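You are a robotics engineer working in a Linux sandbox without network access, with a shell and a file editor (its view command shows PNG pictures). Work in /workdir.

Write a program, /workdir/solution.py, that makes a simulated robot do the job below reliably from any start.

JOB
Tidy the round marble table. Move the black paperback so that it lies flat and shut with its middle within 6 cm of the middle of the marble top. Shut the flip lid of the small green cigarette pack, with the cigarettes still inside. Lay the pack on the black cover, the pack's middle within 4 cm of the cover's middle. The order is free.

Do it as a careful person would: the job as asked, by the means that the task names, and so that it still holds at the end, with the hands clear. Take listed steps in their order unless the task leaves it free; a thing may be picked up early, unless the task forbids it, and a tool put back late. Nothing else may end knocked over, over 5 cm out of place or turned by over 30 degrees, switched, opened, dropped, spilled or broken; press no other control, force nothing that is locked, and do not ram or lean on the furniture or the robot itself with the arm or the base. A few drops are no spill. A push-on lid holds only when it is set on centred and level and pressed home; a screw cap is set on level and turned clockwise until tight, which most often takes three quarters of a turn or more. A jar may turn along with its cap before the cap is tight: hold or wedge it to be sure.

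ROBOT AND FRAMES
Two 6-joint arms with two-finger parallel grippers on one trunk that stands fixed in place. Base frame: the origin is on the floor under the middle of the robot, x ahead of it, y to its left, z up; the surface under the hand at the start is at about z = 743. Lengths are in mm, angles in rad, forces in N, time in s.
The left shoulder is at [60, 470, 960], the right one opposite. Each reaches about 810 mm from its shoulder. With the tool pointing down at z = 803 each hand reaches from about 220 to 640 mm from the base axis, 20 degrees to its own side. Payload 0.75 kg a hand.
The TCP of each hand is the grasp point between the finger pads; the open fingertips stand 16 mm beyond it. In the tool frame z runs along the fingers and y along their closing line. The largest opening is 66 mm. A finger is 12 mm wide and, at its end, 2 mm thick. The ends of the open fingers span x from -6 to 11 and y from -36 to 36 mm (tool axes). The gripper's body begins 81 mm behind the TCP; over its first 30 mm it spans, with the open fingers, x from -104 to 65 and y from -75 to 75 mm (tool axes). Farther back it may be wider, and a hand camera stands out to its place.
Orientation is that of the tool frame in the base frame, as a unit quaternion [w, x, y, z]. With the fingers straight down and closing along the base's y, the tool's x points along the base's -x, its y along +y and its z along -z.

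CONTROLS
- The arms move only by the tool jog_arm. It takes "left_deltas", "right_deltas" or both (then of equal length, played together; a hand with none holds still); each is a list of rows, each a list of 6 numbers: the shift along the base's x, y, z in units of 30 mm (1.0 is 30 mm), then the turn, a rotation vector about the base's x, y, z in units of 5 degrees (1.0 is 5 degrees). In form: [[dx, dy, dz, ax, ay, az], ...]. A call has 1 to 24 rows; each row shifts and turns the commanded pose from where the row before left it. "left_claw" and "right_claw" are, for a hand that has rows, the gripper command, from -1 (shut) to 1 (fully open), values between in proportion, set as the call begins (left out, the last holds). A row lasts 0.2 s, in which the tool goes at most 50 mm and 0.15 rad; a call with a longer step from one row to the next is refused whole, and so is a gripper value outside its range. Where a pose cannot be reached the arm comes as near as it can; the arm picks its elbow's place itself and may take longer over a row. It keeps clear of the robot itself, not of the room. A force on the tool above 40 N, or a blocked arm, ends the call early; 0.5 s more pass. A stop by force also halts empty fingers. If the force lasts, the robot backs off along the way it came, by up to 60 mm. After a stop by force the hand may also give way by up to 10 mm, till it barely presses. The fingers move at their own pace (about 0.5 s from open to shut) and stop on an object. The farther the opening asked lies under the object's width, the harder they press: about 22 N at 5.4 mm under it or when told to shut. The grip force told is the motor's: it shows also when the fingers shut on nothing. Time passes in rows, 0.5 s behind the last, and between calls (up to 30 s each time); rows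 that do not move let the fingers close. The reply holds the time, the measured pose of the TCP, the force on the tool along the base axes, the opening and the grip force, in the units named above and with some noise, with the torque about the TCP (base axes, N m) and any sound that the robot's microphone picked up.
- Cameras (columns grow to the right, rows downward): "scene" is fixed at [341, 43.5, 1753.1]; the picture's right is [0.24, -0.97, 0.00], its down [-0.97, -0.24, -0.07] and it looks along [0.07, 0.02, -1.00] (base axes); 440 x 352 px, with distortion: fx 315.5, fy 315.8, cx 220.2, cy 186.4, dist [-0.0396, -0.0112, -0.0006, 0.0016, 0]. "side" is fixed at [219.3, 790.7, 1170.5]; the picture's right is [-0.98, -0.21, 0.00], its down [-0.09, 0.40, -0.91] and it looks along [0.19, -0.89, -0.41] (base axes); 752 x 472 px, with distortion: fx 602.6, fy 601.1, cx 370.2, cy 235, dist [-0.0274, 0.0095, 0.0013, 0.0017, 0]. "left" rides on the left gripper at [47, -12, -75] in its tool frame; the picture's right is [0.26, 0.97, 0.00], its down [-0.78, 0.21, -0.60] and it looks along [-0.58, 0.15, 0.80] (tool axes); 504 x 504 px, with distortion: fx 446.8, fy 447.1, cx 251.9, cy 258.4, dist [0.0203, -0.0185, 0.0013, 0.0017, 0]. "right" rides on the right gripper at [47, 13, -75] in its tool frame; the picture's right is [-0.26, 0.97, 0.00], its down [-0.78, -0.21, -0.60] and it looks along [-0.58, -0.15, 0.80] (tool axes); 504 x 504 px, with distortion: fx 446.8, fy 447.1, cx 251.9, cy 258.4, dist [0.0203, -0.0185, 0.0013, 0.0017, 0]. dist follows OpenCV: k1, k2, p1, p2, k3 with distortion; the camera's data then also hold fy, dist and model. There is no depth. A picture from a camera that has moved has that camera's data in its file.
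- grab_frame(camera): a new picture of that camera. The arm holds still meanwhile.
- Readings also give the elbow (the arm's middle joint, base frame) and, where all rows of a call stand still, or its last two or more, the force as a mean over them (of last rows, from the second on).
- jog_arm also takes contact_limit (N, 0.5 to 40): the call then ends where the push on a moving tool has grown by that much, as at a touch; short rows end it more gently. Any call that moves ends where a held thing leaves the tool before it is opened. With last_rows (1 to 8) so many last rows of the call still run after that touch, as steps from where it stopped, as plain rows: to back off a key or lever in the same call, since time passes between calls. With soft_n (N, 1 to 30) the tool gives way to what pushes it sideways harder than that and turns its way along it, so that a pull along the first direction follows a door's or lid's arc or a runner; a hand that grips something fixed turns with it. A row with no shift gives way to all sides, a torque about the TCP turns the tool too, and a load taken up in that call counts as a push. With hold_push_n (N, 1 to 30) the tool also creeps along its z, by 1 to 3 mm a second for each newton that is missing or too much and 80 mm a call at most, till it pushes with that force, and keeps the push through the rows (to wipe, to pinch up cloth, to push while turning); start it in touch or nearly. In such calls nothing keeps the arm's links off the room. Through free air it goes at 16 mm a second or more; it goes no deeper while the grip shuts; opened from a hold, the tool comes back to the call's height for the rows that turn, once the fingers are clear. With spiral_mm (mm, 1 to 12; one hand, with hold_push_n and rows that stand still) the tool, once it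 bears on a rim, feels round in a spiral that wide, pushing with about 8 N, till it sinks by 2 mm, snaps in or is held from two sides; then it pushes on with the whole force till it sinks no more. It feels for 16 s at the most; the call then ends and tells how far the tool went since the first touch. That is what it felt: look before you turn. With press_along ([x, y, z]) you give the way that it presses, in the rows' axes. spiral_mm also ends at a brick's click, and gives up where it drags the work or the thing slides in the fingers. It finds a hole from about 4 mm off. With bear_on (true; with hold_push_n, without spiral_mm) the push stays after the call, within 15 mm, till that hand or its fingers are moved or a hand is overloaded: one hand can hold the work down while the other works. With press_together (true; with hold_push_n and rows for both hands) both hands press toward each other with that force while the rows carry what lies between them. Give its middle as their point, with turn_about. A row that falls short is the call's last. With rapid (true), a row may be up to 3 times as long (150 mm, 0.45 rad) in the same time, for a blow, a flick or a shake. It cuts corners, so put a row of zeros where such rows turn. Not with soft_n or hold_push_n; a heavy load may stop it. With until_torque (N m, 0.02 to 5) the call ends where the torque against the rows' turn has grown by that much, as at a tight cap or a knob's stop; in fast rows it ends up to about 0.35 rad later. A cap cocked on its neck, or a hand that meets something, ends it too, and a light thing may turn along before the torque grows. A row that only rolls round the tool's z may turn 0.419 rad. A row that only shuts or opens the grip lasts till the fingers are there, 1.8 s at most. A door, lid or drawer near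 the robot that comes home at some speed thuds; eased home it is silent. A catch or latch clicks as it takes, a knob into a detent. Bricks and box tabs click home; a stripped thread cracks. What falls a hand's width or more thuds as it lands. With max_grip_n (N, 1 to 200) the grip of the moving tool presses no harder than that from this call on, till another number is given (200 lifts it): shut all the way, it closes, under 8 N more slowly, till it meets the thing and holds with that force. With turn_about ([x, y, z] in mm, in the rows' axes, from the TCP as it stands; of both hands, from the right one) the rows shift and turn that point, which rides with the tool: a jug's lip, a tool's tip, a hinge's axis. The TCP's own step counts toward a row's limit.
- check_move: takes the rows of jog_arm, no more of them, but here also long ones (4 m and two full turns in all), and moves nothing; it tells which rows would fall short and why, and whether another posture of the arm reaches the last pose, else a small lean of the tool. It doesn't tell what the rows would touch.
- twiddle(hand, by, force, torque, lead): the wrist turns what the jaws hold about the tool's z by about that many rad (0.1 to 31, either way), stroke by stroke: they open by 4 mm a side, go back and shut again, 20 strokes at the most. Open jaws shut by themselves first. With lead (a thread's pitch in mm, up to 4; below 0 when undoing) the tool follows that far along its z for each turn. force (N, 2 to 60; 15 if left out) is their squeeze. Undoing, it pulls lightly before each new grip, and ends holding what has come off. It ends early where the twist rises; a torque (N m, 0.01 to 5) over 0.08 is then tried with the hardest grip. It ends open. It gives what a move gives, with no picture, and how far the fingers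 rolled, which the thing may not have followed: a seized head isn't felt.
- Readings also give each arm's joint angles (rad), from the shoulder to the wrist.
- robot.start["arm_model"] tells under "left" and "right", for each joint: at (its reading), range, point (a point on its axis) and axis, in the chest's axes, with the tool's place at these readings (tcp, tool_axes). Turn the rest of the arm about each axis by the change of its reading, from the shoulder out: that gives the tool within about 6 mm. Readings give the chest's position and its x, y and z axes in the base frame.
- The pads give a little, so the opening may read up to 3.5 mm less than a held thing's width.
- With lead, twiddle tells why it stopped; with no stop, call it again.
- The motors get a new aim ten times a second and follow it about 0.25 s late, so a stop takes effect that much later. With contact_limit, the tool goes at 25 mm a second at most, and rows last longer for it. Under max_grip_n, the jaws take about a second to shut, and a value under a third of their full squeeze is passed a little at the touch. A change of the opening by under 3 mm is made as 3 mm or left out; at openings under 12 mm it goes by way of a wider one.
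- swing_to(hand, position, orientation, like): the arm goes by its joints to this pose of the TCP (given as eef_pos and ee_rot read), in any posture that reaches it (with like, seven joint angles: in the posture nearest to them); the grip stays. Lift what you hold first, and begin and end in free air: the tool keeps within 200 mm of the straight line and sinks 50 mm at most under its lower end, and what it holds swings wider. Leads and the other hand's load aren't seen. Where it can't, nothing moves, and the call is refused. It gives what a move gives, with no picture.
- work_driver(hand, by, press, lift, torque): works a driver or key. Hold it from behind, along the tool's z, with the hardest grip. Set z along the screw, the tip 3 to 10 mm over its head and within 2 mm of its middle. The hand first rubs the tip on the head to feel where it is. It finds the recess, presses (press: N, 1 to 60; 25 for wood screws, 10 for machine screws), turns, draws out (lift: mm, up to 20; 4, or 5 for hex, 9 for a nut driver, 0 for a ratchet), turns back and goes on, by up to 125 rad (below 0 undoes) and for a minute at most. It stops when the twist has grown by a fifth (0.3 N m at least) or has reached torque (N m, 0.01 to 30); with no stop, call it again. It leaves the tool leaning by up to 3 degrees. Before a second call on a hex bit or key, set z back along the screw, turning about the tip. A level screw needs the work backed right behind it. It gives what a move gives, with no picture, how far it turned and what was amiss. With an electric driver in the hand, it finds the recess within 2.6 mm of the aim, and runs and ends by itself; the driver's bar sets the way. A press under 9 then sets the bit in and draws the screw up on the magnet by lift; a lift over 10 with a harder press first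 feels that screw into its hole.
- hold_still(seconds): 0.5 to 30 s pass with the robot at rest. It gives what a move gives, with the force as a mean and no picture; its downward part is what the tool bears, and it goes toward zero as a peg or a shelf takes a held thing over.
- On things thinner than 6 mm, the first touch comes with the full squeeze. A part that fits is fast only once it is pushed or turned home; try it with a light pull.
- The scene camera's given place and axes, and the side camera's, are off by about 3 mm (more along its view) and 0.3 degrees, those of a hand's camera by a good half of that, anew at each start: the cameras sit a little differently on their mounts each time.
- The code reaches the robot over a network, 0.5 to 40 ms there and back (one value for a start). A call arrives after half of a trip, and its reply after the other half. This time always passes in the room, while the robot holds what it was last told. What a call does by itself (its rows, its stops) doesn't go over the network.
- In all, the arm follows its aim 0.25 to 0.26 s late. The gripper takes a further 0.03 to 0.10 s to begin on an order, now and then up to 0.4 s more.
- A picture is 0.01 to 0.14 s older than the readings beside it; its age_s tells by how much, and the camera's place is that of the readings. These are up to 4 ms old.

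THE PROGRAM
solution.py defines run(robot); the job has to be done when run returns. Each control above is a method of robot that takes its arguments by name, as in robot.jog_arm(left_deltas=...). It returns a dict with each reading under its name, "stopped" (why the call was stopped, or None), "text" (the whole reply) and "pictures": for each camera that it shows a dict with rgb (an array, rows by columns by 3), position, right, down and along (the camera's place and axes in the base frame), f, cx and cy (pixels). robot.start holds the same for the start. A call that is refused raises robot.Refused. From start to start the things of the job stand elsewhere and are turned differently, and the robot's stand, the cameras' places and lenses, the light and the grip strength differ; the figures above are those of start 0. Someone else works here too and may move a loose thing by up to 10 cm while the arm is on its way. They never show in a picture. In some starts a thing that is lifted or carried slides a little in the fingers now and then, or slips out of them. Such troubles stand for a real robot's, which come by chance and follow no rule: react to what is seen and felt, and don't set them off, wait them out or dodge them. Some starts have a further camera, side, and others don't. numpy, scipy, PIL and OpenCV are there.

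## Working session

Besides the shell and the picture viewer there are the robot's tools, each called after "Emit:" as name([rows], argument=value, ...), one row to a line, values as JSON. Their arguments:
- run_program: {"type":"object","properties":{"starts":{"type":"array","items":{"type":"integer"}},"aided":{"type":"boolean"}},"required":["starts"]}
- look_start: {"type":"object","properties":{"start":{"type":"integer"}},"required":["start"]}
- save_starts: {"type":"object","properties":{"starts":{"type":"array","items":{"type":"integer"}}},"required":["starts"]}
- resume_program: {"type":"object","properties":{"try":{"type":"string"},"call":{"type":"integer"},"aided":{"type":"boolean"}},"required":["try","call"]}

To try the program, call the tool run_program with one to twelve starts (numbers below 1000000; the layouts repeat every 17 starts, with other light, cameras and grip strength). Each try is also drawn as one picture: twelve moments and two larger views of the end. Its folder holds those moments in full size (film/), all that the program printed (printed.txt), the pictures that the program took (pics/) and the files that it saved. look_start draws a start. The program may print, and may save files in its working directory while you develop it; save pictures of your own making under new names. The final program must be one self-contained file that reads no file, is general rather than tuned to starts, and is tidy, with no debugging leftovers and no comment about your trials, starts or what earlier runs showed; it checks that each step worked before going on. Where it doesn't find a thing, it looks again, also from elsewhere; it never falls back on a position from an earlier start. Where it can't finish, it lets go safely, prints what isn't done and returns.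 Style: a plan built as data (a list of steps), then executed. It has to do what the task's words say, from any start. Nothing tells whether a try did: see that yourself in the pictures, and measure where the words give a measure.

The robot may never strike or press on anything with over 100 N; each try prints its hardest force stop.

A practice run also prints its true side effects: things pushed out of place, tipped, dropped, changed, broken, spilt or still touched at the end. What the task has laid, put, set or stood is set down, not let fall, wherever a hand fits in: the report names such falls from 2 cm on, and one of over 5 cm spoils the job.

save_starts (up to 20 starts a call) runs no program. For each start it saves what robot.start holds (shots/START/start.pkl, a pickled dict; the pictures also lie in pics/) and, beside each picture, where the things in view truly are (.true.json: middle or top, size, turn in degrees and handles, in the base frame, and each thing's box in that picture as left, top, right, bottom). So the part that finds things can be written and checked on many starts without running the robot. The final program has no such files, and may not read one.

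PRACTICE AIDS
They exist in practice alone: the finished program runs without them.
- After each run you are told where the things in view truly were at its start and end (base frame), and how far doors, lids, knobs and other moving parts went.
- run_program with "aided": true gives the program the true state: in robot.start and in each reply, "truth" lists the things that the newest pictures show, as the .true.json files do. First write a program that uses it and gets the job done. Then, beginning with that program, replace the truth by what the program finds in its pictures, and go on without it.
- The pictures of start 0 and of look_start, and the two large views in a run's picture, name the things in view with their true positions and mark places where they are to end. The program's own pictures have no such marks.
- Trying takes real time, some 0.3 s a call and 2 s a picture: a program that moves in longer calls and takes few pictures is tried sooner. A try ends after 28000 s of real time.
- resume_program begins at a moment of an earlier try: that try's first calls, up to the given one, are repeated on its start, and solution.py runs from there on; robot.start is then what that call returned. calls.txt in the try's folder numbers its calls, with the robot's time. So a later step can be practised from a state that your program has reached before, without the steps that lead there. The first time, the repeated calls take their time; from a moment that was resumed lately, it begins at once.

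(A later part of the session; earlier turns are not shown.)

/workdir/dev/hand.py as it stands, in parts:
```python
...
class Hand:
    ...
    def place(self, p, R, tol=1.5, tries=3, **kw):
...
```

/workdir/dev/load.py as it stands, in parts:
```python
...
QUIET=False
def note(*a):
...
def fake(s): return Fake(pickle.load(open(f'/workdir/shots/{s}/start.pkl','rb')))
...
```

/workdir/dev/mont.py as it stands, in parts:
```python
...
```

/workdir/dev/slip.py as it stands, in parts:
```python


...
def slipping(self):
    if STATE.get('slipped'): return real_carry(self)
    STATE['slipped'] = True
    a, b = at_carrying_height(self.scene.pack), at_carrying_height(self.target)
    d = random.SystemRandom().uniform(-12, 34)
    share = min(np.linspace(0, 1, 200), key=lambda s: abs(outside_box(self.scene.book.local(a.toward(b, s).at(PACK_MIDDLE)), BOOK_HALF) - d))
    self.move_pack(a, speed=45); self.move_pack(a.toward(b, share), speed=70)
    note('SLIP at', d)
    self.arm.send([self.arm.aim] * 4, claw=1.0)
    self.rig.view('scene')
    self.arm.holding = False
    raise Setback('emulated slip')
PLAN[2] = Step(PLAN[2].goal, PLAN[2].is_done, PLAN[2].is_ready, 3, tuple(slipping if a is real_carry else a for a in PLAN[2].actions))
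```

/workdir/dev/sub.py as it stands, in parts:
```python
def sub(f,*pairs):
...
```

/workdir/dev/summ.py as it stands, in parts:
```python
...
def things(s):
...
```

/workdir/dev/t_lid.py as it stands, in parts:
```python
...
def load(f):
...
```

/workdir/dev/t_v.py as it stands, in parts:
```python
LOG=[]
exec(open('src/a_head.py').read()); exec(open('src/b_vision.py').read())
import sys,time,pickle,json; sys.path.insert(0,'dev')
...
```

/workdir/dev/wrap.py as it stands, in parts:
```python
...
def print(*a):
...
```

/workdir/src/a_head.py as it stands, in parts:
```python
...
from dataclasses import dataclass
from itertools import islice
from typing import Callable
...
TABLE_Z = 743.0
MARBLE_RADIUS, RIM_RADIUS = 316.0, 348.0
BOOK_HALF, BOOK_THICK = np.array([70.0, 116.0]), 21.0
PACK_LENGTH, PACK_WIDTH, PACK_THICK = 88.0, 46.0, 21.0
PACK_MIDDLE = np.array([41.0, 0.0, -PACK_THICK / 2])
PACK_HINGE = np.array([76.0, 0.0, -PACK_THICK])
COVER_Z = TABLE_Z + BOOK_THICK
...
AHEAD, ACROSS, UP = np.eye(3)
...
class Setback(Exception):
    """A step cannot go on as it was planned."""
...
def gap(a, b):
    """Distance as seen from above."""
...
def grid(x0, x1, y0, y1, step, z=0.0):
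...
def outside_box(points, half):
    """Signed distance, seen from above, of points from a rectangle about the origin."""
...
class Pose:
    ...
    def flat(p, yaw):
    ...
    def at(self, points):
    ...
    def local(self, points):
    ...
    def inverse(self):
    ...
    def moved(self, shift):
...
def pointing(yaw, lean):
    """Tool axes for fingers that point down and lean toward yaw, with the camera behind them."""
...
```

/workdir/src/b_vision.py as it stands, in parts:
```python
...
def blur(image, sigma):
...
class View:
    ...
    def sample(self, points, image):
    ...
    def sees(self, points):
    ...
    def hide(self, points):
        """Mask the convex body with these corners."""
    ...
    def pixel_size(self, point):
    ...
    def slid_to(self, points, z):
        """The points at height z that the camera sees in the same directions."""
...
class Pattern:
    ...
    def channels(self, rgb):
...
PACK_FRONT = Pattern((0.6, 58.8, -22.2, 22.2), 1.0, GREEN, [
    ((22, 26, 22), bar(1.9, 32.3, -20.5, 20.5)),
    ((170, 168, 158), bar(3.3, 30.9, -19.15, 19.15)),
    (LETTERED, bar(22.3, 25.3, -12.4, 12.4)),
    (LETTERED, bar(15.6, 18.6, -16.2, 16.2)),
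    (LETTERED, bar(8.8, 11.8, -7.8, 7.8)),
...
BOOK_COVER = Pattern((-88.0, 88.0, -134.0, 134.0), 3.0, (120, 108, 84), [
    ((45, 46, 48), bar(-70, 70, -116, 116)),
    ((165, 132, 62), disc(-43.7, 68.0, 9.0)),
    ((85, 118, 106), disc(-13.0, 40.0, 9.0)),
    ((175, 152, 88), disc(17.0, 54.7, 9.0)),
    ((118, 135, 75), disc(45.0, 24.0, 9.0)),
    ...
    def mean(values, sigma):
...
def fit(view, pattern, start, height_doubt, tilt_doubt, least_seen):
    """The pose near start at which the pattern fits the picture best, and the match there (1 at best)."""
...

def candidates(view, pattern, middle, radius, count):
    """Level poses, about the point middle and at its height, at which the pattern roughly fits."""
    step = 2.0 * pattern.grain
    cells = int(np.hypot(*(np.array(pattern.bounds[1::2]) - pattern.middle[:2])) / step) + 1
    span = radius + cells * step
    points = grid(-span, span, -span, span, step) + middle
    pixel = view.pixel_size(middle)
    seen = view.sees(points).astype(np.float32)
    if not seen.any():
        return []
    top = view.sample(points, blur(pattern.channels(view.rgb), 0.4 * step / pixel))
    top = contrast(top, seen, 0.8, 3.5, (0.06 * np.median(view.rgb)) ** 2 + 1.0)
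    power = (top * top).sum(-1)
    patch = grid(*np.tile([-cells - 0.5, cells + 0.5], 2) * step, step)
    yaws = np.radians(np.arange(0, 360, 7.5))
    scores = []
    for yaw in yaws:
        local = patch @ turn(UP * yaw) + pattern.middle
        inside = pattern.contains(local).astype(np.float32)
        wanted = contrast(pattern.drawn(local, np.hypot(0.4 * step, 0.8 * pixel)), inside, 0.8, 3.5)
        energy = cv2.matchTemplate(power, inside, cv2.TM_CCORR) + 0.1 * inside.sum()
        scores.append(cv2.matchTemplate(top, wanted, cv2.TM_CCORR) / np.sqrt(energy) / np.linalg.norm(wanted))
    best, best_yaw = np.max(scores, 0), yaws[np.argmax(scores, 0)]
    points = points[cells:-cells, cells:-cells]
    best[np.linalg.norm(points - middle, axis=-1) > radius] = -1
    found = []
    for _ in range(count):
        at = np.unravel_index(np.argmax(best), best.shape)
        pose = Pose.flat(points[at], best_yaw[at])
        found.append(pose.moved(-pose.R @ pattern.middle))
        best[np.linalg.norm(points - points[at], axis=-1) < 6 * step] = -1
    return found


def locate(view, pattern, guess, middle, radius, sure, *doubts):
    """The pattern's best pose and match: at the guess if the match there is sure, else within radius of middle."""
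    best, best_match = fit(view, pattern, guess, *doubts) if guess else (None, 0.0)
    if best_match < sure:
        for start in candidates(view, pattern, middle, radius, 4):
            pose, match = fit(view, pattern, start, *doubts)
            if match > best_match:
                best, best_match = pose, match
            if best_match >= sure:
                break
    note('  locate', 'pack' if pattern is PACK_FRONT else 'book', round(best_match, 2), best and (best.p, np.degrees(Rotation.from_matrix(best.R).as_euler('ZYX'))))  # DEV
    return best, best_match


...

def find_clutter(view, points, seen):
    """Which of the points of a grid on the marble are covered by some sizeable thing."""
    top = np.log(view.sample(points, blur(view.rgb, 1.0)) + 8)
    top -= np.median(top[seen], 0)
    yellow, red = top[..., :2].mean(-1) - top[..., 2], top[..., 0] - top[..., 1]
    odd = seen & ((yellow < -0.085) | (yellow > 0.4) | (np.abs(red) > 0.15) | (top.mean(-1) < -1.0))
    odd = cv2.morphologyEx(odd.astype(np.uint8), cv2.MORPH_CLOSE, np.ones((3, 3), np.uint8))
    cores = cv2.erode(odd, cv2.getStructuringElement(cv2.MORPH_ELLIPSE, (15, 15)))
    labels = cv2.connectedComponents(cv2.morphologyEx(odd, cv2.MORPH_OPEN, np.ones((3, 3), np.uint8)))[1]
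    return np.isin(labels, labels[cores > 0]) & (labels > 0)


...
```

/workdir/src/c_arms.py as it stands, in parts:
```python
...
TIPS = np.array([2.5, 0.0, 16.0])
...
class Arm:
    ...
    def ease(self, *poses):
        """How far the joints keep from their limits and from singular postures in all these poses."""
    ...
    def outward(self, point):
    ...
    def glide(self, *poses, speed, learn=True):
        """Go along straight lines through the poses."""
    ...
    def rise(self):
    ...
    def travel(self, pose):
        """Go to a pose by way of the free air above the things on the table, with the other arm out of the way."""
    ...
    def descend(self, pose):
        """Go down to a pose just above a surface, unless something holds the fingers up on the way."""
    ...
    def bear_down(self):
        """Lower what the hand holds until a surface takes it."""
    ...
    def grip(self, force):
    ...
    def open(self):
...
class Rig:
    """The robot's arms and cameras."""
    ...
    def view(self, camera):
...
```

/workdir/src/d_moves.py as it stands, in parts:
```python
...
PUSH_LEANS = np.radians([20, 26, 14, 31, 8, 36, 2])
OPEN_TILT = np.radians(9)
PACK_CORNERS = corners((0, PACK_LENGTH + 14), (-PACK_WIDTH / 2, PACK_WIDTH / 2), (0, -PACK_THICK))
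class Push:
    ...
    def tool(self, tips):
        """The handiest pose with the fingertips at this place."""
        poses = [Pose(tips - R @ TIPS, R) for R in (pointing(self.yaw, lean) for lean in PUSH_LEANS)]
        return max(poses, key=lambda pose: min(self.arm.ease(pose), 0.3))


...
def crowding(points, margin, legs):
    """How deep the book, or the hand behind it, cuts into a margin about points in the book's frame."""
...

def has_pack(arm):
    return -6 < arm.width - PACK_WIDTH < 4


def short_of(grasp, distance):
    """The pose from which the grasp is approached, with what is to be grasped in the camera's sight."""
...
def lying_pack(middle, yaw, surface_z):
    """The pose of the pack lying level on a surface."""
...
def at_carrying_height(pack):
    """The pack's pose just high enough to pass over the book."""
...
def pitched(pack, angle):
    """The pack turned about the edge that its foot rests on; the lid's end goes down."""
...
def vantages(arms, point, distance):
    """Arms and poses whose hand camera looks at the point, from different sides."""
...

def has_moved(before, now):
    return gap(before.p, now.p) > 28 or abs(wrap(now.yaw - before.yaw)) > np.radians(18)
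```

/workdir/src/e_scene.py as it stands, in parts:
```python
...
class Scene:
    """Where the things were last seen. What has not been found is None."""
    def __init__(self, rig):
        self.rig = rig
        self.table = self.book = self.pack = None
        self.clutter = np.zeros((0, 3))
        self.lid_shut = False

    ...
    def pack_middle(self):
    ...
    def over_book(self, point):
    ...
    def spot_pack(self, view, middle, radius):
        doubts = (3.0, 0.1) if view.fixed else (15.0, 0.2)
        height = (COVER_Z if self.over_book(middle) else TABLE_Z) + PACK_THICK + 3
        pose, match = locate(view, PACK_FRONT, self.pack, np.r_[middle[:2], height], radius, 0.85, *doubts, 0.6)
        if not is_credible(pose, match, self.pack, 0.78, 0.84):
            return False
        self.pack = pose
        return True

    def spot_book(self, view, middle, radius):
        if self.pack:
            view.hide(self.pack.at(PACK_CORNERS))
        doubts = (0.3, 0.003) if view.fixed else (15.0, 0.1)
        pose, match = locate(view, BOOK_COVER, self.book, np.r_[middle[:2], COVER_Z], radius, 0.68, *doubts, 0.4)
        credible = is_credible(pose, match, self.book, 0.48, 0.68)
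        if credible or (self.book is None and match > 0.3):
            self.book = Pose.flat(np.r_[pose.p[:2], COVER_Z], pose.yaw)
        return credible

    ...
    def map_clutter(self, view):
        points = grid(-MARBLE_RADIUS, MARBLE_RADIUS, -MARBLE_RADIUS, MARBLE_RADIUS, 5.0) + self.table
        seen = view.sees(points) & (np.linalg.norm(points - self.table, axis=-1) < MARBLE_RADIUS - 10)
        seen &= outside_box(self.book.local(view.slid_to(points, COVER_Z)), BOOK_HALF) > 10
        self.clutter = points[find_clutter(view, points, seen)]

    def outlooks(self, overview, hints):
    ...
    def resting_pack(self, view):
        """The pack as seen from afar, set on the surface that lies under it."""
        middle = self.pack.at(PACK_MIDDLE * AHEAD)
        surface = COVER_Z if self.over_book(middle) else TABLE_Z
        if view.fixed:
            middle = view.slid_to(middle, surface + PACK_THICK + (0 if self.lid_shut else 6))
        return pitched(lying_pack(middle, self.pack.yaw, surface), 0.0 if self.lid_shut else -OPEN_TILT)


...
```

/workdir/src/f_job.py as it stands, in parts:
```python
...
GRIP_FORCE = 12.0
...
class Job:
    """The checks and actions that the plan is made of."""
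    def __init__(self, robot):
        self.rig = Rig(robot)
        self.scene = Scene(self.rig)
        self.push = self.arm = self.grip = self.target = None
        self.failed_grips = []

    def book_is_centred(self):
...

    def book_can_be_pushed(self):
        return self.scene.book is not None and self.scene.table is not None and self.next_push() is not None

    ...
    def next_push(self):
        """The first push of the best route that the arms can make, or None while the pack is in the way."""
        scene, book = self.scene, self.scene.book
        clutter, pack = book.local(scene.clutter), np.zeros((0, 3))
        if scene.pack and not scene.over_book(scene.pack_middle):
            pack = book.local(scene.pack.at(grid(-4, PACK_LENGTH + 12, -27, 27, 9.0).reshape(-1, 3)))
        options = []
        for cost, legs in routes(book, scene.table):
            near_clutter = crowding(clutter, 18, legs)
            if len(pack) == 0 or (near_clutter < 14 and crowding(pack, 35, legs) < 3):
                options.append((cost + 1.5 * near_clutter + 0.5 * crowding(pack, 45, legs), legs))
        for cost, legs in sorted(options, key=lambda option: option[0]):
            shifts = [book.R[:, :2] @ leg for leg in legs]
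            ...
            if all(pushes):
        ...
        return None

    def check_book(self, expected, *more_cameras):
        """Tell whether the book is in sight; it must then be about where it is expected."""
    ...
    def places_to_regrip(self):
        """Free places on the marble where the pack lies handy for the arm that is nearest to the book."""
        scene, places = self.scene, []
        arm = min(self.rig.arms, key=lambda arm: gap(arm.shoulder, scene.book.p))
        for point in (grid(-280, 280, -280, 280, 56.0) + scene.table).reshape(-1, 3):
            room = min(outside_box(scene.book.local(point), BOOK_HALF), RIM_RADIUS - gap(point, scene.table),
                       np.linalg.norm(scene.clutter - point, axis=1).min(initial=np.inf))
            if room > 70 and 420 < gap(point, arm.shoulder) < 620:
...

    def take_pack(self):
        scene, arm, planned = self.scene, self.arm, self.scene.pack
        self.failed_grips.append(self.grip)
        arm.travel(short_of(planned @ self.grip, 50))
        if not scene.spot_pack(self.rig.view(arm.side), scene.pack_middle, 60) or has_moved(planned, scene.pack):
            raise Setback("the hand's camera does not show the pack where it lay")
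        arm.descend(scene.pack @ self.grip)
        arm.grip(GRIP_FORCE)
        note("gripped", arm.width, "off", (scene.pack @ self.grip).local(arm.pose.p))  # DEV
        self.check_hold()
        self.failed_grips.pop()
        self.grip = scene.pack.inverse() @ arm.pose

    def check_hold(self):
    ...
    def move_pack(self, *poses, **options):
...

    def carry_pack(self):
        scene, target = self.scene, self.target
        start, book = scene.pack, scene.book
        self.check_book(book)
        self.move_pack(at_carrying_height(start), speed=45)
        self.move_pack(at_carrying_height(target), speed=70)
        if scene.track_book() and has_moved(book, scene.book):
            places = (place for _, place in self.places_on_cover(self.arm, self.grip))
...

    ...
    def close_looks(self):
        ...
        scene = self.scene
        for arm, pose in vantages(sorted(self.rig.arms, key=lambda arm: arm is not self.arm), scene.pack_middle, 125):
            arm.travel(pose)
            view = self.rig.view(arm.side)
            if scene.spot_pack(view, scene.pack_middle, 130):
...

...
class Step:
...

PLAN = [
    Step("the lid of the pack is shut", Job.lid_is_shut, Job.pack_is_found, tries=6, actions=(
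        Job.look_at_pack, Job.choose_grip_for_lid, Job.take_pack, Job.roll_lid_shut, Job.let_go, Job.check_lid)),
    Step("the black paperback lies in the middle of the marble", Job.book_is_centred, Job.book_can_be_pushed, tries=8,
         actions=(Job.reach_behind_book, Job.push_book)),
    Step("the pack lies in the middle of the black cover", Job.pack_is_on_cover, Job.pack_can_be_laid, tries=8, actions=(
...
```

View /workdir/view/a.png

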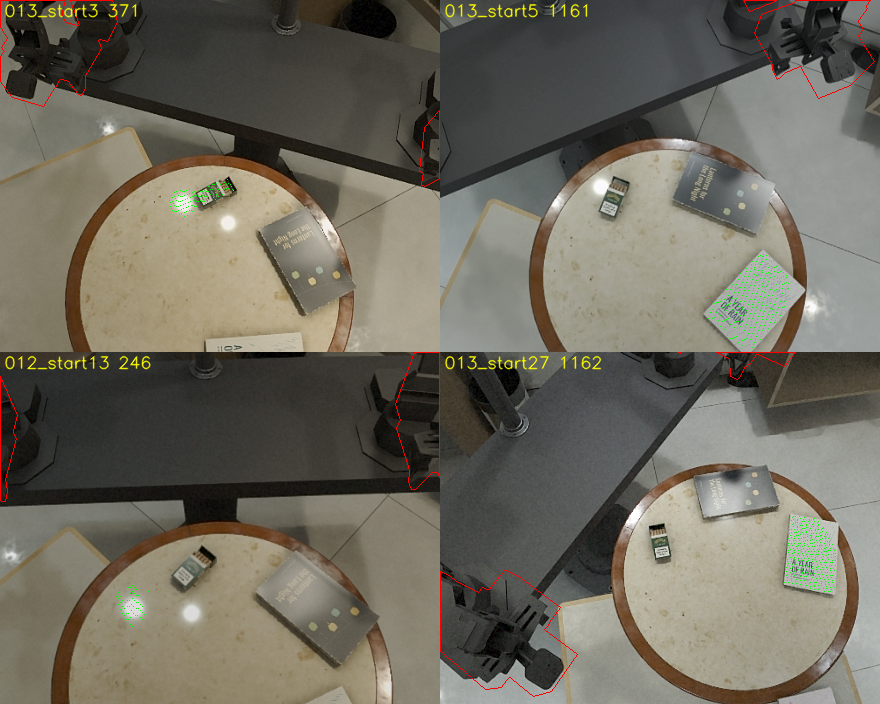

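```bash
cd /workdir && cat > dev/t_cl.py <<'EOF'
exec(open('dev/load.py').read()); QUIET=True
import os
cases=[]
for d in sorted(os.listdir('shots'),key=int):
    s=int(d); rig=Rig(fake(s)); T=things(s)
    if 'round marble top' not in T: continue
    c=np.array(T['round marble top']['top'],float)
    for cam in rig.fixed_cameras: cases.append((f'{s}{cam[:2]}',rig,rig.view(cam),c))
def build(rig,v,c):
    sc=Scene(rig); sc.table=c; sc.book=Pose.flat(c+[-121,210,21],np.radians(-46)); v.hide(pitched(lying_pack(c+[-215,-59,0],np.radians(135),TABLE_Z),-OPEN_TILT).at(PACK_CORNERS))
    return sc,Pose.flat(c+[157,162,0],np.radians(22))
if __name__=='__main__' and len(sys.argv)<2:
    rows=[]
    for name,rig,v,c in cases:
        sc,W=build(rig,v,c)
        points = grid(-MARBLE_RADIUS, MARBLE_RADIUS, -MARBLE_RADIUS, MARBLE_RADIUS, 5.0) + c
        seen = v.sees(points) & (np.linalg.norm(points - c, axis=-1) < MARBLE_RADIUS - 10)
        seen &= outside_box(sc.book.local(v.slid_to(points, COVER_Z)), BOOK_HALF) > 10
        cl=find_clutter(v,points,seen); d=outside_box(W.local(points),np.array([71,109]))
        top=np.log(v.sample(points, blur(v.rgb, 1.0)) + 8); top-=np.median(top[seen],0); L=top.mean(-1); Y=top[...,:2].mean(-1)-top[...,2]
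        w=seen&(d<-10); m=seen&(d>30)
        rows.append(f"{name:5} seen {w.sum():4} tp {(cl&w).sum()/max(w.sum(),1):.2f} fp {(cl&(d>30)).sum():4}"+(f" L {np.median(L[w]):.2f}/{np.percentile(L[w],90):.2f} Y {np.median(Y[w]):.2f}" if w.any() else ' '*21)+f" glare {L[m].max():.2f}")
    for i in range(0,len(rows),2): print(' | '.join(rows[i:i+2]))
EOF
python3 dev/t_cl.py
```

```text
0sc   seen  945 tp 1.00 fp    0 L 0.27/0.40 Y -0.16 glare 0.28 | 0si   seen  945 tp 0.96 fp    1 L 0.25/0.28 Y -0.15 glare 0.27
1sc   seen  945 tp 1.00 fp  250 L 0.18/0.23 Y -0.14 glare 0.72 | 1si   seen  945 tp 0.99 fp    0 L 0.21/0.27 Y -0.14 glare 0.23
2sc   seen  945 tp 1.00 fp    0 L 0.22/0.25 Y -0.13 glare 0.27 | 2si   seen  945 tp 0.86 fp    2 L 0.22/0.26 Y -0.12 glare 0.24
3sc   seen  191 tp 0.00 fp    0 L 0.25/0.29 Y -0.16 glare 0.64 | 3si   seen  945 tp 1.00 fp    0 L 0.24/0.29 Y -0.16 glare 0.57
4sc   seen  802 tp 1.00 fp    0 L 0.23/0.26 Y -0.14 glare 0.63 | 4si   seen  911 tp 0.99 fp    0 L 0.21/0.25 Y -0.14 glare 0.64
5sc   seen  945 tp 1.00 fp    0 L 0.18/0.23 Y -0.14 glare 0.29 | 5si   seen  945 tp 0.91 fp    1 L 0.21/0.25 Y -0.14 glare 0.24
6sc   seen  945 tp 1.00 fp    0 L 0.25/0.28 Y -0.16 glare 0.16 | 6si   seen  670 tp 1.00 fp    0 L 0.22/0.26 Y -0.15 glare 0.27
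7sc   seen  945 tp 1.00 fp    0 L 0.22/0.25 Y -0.15 glare 0.19 | 7si   seen  945 tp 0.90 fp    0 L 0.22/0.25 Y -0.15 glare 0.66
8sc   seen  945 tp 1.00 fp    0 L 0.25/0.29 Y -0.15 glare 0.56 | 8si   seen  945 tp 0.88 fp  969 L 0.24/0.27 Y -0.12 glare 0.48
9sc   seen  890 tp 1.00 fp    0 L 0.26/0.29 Y -0.15 glare 0.63 | 9si   seen  945 tp 0.96 fp    0 L 0.21/0.25 Y -0.15 glare 0.29
10sc  seen  945 tp 0.97 fp    0 L 0.23/0.27 Y -0.15 glare 0.20 | 10si  seen  945 tp 1.00 fp    0 L 0.24/0.28 Y -0.14 glare 0.64
11sc  seen  945 tp 1.00 fp    0 L 0.21/0.25 Y -0.15 glare 0.65 | 11si  seen  945 tp 0.95 fp    0 L 0.24/0.27 Y -0.15 glare 0.38
12sc  seen  816 tp 1.00 fp    0 L 0.25/0.29 Y -0.18 glare 0.81 | 12si  seen  945 tp 0.93 fp    0 L 0.24/0.27 Y -0.16 glare 0.24
13sc  seen    7 tp 0.00 fp    0 L 0.20/0.26 Y -0.17 glare 0.80 | 13si  seen    1 tp 0.00 fp    0 L -0.53/-0.53 Y 0.01 glare 0.33
14sc  seen   43 tp 0.00 fp    0 L 0.25/0.27 Y -0.15 glare 0.66 | 14si  seen  945 tp 0.97 fp    0 L 0.21/0.24 Y -0.14 glare 0.29
15sc  seen   15 tp 0.00 fp    0 L 0.24/0.26 Y -0.15 glare 0.60 | 15si  seen  945 tp 0.90 fp   80 L 0.24/0.27 Y -0.12 glare 0.27
16sc  seen  941 tp 1.00 fp    0 L 0.24/0.27 Y -0.15 glare 0.66 | 16si  seen  945 tp 0.94 fp    2 L 0.23/0.26 Y -0.15 glare 0.27
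20sc  seen  827 tp 1.00 fp    0 L 0.24/0.28 Y -0.15 glare 0.73 | 20si  seen  945 tp 0.96 fp    2 L 0.24/0.28 Y -0.15 glare 0.30
21sc  seen  794 tp 1.00 fp    0 L 0.19/0.25 Y -0.12 glare 0.57 | 21si  seen  945 tp 0.95 fp    0 L 0.15/0.22 Y -0.12 glare 0.23
22sc  seen  864 tp 1.00 fp    0 L 0.18/0.20 Y -0.15 glare 0.61 | 22si  seen  945 tp 0.91 fp    0 L 0.17/0.20 Y -0.14 glare 0.20
23sc  seen  555 tp 1.00 fp    0 L 0.13/0.19 Y -0.12 glare 0.40 | 23si  seen  945 tp 0.97 fp    0 L 0.17/0.24 Y -0.12 glare 0.20
24sc  seen  609 tp 1.00 fp    0 L 0.16/0.26 Y -0.15 glare 0.62 | 24si  seen  945 tp 0.94 fp    0 L 0.24/0.30 Y -0.14 glare 0.28
25sc  seen  945 tp 1.00 fp  118 L 0.29/0.35 Y -0.16 glare 0.76 | 25si  seen  945 tp 0.93 fp    0 L 0.23/0.27 Y -0.15 glare 0.29
26sc  seen  945 tp 1.00 fp    0 L 0.25/0.29 Y -0.12 glare 0.52 | 26si  seen  945 tp 0.97 fp    0 L 0.23/0.27 Y -0.12 glare 0.27
27sc  seen  945 tp 1.00 fp    0 L 0.23/0.26 Y -0.14 glare 0.22 | 27si  seen  945 tp 1.00 fp    0 L 0.24/0.27 Y -0.14 glare 0.28
28sc  seen  874 tp 1.00 fp    0 L 0.25/0.28 Y -0.16 glare 0.74 | 28si  seen  945 tp 0.94 fp 1177 L 0.29/0.35 Y -0.15 glare 0.62
29sc  seen    0 tp 0.00 fp    0                      glare 0.68 | 29si  seen  945 tp 0.96 fp  484 L 0.23/0.26 Y -0.14 glare 0.56
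30sc  seen    0 tp 0.00 fp    0                      glare 0.69 | 30si  seen  945 tp 0.91 fp    0 L 0.24/0.27 Y -0.15 glare 0.23
31sc  seen  945 tp 1.00 fp    0 L 0.21/0.24 Y -0.14 glare 0.74 | 31si  seen  945 tp 0.97 fp    0 L 0.22/0.26 Y -0.13 glare 0.33
32sc  seen  437 tp 1.00 fp    0 L 0.27/0.33 Y -0.15 glare 0.74 | 32si  seen  945 tp 0.98 fp    0 L 0.24/0.29 Y -0.14 glare 0.29
33sc  seen  926 tp 1.00 fp    0 L 0.23/0.27 Y -0.15 glare 0.72 | 33si  seen  945 tp 1.00 fp    0 L 0.18/0.22 Y -0.14 glare 0.71
34sc  seen   30 tp 0.00 fp    0 L 0.28/0.31 Y -0.17 glare 0.67 | 34si  seen  722 tp 1.00 fp    0 L 0.21/0.26 Y -0.16 glare 0.66
35sc  seen  945 tp 1.00 fp    0 L 0.25/0.31 Y -0.16 glare 0.84 | 35si  seen  945 tp 0.99 fp    0 L 0.20/0.26 Y -0.14 glare 0.77
36sc  seen  234 tp 0.00 fp  380 L 0.25/0.29 Y -0.15 glare 0.61 | 36si  seen  945 tp 0.94 fp  396 L 0.22/0.25 Y -0.14 glare 0.31
37sc  seen  945 tp 1.00 fp    0 L 0.22/0.25 Y -0.15 glare 0.28 | 37si  seen  945 tp 0.92 fp   31 L 0.25/0.29 Y -0.14 glare 0.31
38sc  seen  380 tp 0.99 fp    0 L 0.24/0.28 Y -0.14 glare 0.60 | 38si  seen  945 tp 0.87 fp 1782 L 0.30/0.42 Y -0.15 glare 0.49
39sc  seen  945 tp 0.98 fp    0 L 0.23/0.29 Y -0.12 glare 0.47 | 39si  seen  943 tp 0.98 fp    0 L 0.24/0.28 Y -0.12 glare 0.49
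```

```bash
cd /workdir && cat > /tmp/ed.py <<'EOF'
exec(open('dev/sub.py').read())
sub('src/b_vision.py',
('''def candidates(view, pattern, middle, radius, count):
    """Level poses, about the point middle and at its height, at which the pattern roughly fits."""
''','''def candidates(view, pattern, plane, radius, count):
    """Poses in a plane, within radius of its origin, at which the pattern roughly fits."""
'''),
('''    points = grid(-span, span, -span, span, step) + middle
    pixel = view.pixel_size(middle)
    seen = view.sees(points).astype(np.float32)
    if not seen.any():
        return []
    top = view.sample(points, blur(pattern.channels(view.rgb), 0.4 * step / pixel))
''','''    points = grid(-span, span, -span, span, step)
    pixel = view.pixel_size(plane.p)
    seen = view.sees(plane.at(points)).astype(np.float32)
    if not seen.any():
        return []
    top = view.sample(plane.at(points), blur(pattern.channels(view.rgb), 0.4 * step / pixel))
'''),
("best[np.linalg.norm(points - middle, axis=-1) > radius] = -1","best[np.linalg.norm(points, axis=-1) > radius] = -1"),
('''        pose = Pose.flat(points[at], best_yaw[at])
''','''        pose = plane @ Pose.flat(points[at], best_yaw[at])
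'''),
('''def locate(view, pattern, guess, middle, radius, sure, *doubts):
    """The pattern's best pose and match: at the guess if the match there is sure, else within radius of middle."""
    best, best_match = fit(view, pattern, guess, *doubts) if guess else (None, 0.0)
    if best_match < sure:
        for start in candidates(view, pattern, middle, radius, 4):
            pose, match = fit(view, pattern, start, *doubts)
            if match > best_match:
                best, best_match = pose, match
            if best_match >= sure:
                break
''','''def locate(view, pattern, guess, planes, radius, sure, *doubts):
    """The pattern's best pose and match: at the guess if the match there is sure, else somewhere in the planes."""
    best, best_match = None, 0.0
    search = (start for plane in planes for start in candidates(view, pattern, plane, radius, 4))
    for start in chain([guess] if guess else [], search):
        pose, match = fit(view, pattern, start, *doubts)
        if match > best_match:
            best, best_match = pose, match
        if best_match >= sure:
            break
'''),
('''    odd = seen & ((yellow < -0.085) | (yellow > 0.4) | (np.abs(red) > 0.15) | (top.mean(-1) < -1.0))
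''','''    glare = cv2.dilate((top.mean(-1) > 0.48).astype(np.uint8), brush(9)) > 0
    odd = seen & ~glare & ((yellow < -0.085) | (yellow > 0.4) | (np.abs(red) > 0.15) | (top.mean(-1) < -1.0))
'''),
('''    odd = cv2.morphologyEx(odd.astype(np.uint8), cv2.MORPH_CLOSE, np.ones((3, 3), np.uint8))
    cores = cv2.erode(odd, cv2.getStructuringElement(cv2.MORPH_ELLIPSE, (15, 15)))
    labels = cv2.connectedComponents(cv2.morphologyEx(odd, cv2.MORPH_OPEN, np.ones((3, 3), np.uint8)))[1]
''','''    odd = cv2.morphologyEx(odd.astype(np.uint8), cv2.MORPH_CLOSE, brush(3))
    cores = cv2.erode(odd, brush(15))
    labels = cv2.connectedComponents(cv2.morphologyEx(odd, cv2.MORPH_OPEN, brush(5)))[1]
'''),
('''def find_clutter(''','''def brush(size):
    return cv2.getStructuringElement(cv2.MORPH_ELLIPSE, (size, size))


def find_clutter('''))
sub('src/a_head.py',("from itertools import islice","from itertools import chain, islice"))
sub('src/e_scene.py',
("        self.clutter = np.zeros((0, 3))\n","        self.clutter = self.unseen = np.zeros((0, 3))\n"),
('''        pose, match = locate(view, PACK_FRONT, self.pack, np.r_[middle[:2], height], radius, 0.85, *doubts, 0.6)
''','''        planes = [Pose.flat(np.r_[middle[:2], height], 0.0)]
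        if self.pack and leans(self.pack):
            planes.insert(0, Pose(self.pack.at(PACK_TOP), self.pack.R))
        pose, match = locate(view, PACK_FRONT, self.pack, planes, radius, 0.85, *doubts, 0.6)
'''),
('''        pose, match = locate(view, BOOK_COVER, self.book, np.r_[middle[:2], COVER_Z], radius, 0.68, *doubts, 0.4)
''','''        planes = [Pose.flat(np.r_[middle[:2], COVER_Z], 0.0)]
        pose, match = locate(view, BOOK_COVER, self.book, planes, radius, 0.68, *doubts, 0.4)
'''),
('''        seen = view.sees(points) & (np.linalg.norm(points - self.table, axis=-1) < MARBLE_RADIUS - 10)
        seen &= outside_box(self.book.local(view.slid_to(points, COVER_Z)), BOOK_HALF) > 10
        self.clutter = points[find_clutter(view, points, seen)]
''','''        bare = np.linalg.norm(points - self.table, axis=-1) < MARBLE_RADIUS - 10
        bare &= outside_box(self.book.local(view.slid_to(points, COVER_Z)), BOOK_HALF) > 10
        seen = bare & view.sees(points)
        if seen.any():
            self.clutter = points[find_clutter(view, points, seen)]
        self.unseen = points[::2, ::2][(bare & ~seen)[::2, ::2]]
'''),
('''        """The pack as seen from afar, set on the surface that lies under it."""
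        middle = self.pack.at(PACK_MIDDLE * AHEAD)
''','''        """The pack as seen from afar, set on the surface that lies under it unless it leans on something."""
        if leans(self.pack):
            return self.pack
        middle = self.pack.at(PACK_TOP)
'''))
sub('src/a_head.py',('''PACK_MIDDLE = np.array([41.0, 0.0, -PACK_THICK / 2])
''','''PACK_TOP, PACK_MIDDLE = np.array([41.0, 0.0, 0.0]), np.array([41.0, 0.0, -PACK_THICK / 2])
'''))
sub('src/d_moves.py',
('''def has_moved(''','''def leans(pack):
    return pack.R[2, 2] < np.cos(np.radians(19))


def has_moved('''),
('''def has_pack(arm):''','''def fingertip_pose(arm, point, yaw, leans):
    """The handiest pose with the fingertips at this point."""
    poses = [Pose(point - R @ TIPS, R) for R in (pointing(yaw, lean) for lean in leans)]
    return max(poses, key=lambda pose: min(arm.ease(pose), 0.3))


def has_pack(arm):'''.replace(', leans)',')').replace('in leans','in PUSH_LEANS')),
('''        """The handiest pose with the fingertips at this place."""
        poses = [Pose(tips - R @ TIPS, R) for R in (pointing(self.yaw, lean) for lean in PUSH_LEANS)]
        return max(poses, key=lambda pose: min(self.arm.ease(pose), 0.3))
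''','''        return fingertip_pose(self.arm, tips, self.yaw)
'''))
sub('src/f_job.py',
('''        self.failed_grips = []
''','''        self.failed_grips = []
'''),
('''    def book_can_be_pushed(self):''','''    def pack_lies_free(self):
        """Whether the pack lies flat, with room for a finger on either side of it."""
        scene = self.scene
        if not (scene.pack and scene.book):
            return scene.pack is not None
        fingers = scene.book.local(scene.pack.at(PACK_TOP + np.outer([-34, 34], ACROSS)))
        room = outside_box(fingers, BOOK_HALF).min() - 8 * len(self.failed_grips)
        return not leans(scene.pack) and (scene.over_book(scene.pack_middle) or room > 10)

    def book_can_be_pushed(self):'''),
('''        clutter, pack = book.local(scene.clutter), np.zeros((0, 3))
''','''        clutter, unseen, pack = book.local(scene.clutter), book.local(scene.unseen), np.zeros((0, 3))
'''),
('''                options.append((cost + 1.5 * near_clutter + 0.5 * crowding(pack, 45, legs), legs))
''','''                cost += 1.5 * near_clutter + 0.5 * crowding(unseen, 18, legs) + 0.5 * crowding(pack, 45, legs)
                options.append((cost, legs))
'''),
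('''        scene, places = self.scene, []
''','''        scene, places = self.scene, []
        taken = np.vstack([scene.clutter, scene.unseen])
'''),
("np.linalg.norm(scene.clutter - point, axis=1)","np.linalg.norm(taken - point, axis=1)"),
('''    def take_pack(self):
        scene, arm, planned = self.scene, self.arm, self.scene.pack
        self.failed_grips.append(self.grip)
        arm.travel(short_of(planned @ self.grip, 50))
        if not scene.spot_pack(self.rig.view(arm.side), scene.pack_middle, 60) or has_moved(planned, scene.pack):
            raise Setback("the hand's camera does not show the pack where it lay")
        arm.descend(scene.pack @ self.grip)
        arm.grip(GRIP_FORCE)
        note("gripped", arm.width, "off", (scene.pack @ self.grip).local(arm.pose.p))  # DEV
        self.check_hold()
        self.failed_grips.pop()
        self.grip = scene.pack.inverse() @ arm.pose
''','''    def check_pack(self):
        """Measure the pack's place anew with the camera of the hand that is about to touch it."""
        scene, expected = self.scene, self.scene.pack
        if not scene.spot_pack(self.rig.view(self.arm.side), scene.pack_middle, 60) or has_moved(expected, scene.pack):
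            raise Setback("the hand's camera does not show the pack where it lay")

    def drag_pack_free(self):
        """Press on the pack with shut fingertips and slide it away from the book's edge."""
        scene, arm, top = self.scene, self.arm, self.scene.pack.at(PACK_TOP)
        beyond = scene.book.local(top)[:2] / BOOK_HALF
        axis = int(np.argmax(np.abs(beyond)))
        stroke = scene.book.R[:, axis] * np.sign(beyond[axis]) * 18
        if gap(top + 2 * stroke, scene.table) > MARBLE_RADIUS - 20:
            raise Setback("the pack lies too near the rim to be slid")
        pose = fingertip_pose(arm, top, arm.outward(top))
        arm.travel(short_of(pose, 50))
        self.check_pack()
        arm.grip(GRIP_FORCE)
        arm.descend(pose.moved(scene.pack.at(PACK_TOP) - top + UP * 6))
        for _ in range(2):
            arm.bear_down()
            arm.glide(arm.pose.moved(stroke - UP * 4), speed=25, learn=False)
        arm.rise()
        self.failed_grips.clear()

    def take_pack(self):
        scene, arm = self.scene, self.arm
        self.failed_grips.append(self.grip)
        arm.travel(short_of(scene.pack @ self.grip, 50))
        self.check_pack()
        arm.descend(scene.pack @ self.grip)
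        note("before", scene.pack.p)  # DEV
        self.check_pack()
        arm.grip(GRIP_FORCE)
        note("gripped", arm.width, "off", (scene.pack @ self.grip).local(arm.pose.p))  # DEV
        self.check_hold()
        self.failed_grips.clear()
        self.grip = scene.pack.inverse() @ arm.pose
'''),
('''    def carry_pack(self):
        scene, target = self.scene, self.target
        start, book = scene.pack, scene.book
        self.check_book(book)
        self.move_pack(at_carrying_height(start), speed=45)
        self.move_pack(at_carrying_height(target), speed=70)
''','''    def lift_pack(self, pose):
        for _ in range(3):
            self.move_pack(pose, speed=45)
            if self.scene.pack_middle[2] > pose.at(PACK_MIDDLE)[2] - 6:
                return
        raise Setback("the pack does not come up")

    def carry_pack(self):
        scene, target = self.scene, self.target
        start, book = scene.pack, scene.book
        self.check_book(book)
        self.lift_pack(at_carrying_height(start))
        self.move_pack(at_carrying_height(target), speed=70)
'''),
('''        for arm, pose in vantages(sorted(self.rig.arms, key=lambda arm: arm is not self.arm), scene.pack_middle, 125):
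            arm.travel(pose)
''','''        arms = sorted(self.rig.arms, key=lambda arm: arm is not self.arm)
        for arm, pose in vantages(arms, scene.pack_middle, 125):
            self.arm = arm
            arm.travel(pose)
'''),
('''PLAN = [
''','''PLAN = [
    Step("the pack lies clear of the book's edges", Job.pack_lies_free, Job.pack_is_found, tries=4, actions=(
        Job.look_at_pack, Job.drag_pack_free)),
'''))
sub('dev/slip.py',("PLAN[2] = Step(PLAN[2].goal, PLAN[2].is_done, PLAN[2].is_ready, 3, tuple(slipping if a is real_carry else a for a in PLAN[2].actions))",
"PLAN[3] = Step(PLAN[3].goal, PLAN[3].is_done, PLAN[3].is_ready, 4, tuple(slipping if a is real_carry else a for a in PLAN[3].actions))"),("uniform(-12, 34)","uniform(0, 30)"))
EOF
python3 /tmp/ed.py && python3 dev/t_cl.py | grep -o -E '[0-9]+sc +seen +[0-9]+ tp [0-9.]+ fp +[0-9]+' | awk '{printf "%s:%s/%s/%s ", $1,$3,$5,$7}'; python3 build.py wrap slip
```

```text
0sc:945/0.84/0 1sc:945/1.00/0 2sc:945/1.00/0 3sc:191/0.00/0 4sc:802/1.00/0 5sc:945/1.00/0 6sc:945/1.00/0 7sc:945/1.00/0 8sc:945/1.00/0 9sc:890/1.00/0 10sc:945/0.97/0 11sc:945/1.00/0 12sc:816/1.00/0 13sc:7/0.00/0 14sc:43/0.00/0 15sc:15/0.00/0 16sc:941/1.00/0 20sc:827/1.00/0 21sc:794/1.00/0 22sc:864/1.00/0 23sc:555/1.00/0 24sc:609/1.00/0 25sc:945/0.94/0 26sc:945/1.00/0 27sc:945/1.00/0 28sc:874/1.00/0 29sc:0/0.00/0 30sc:0/0.00/0 31sc:945/1.00/0 32sc:437/0.99/0 33sc:926/1.00/0 34sc:30/0.00/0 35sc:945/1.00/0 36sc:234/0.00/0 37sc:945/1.00/0 38sc:380/0.99/0 39sc:945/0.98/0 1202 lines
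```

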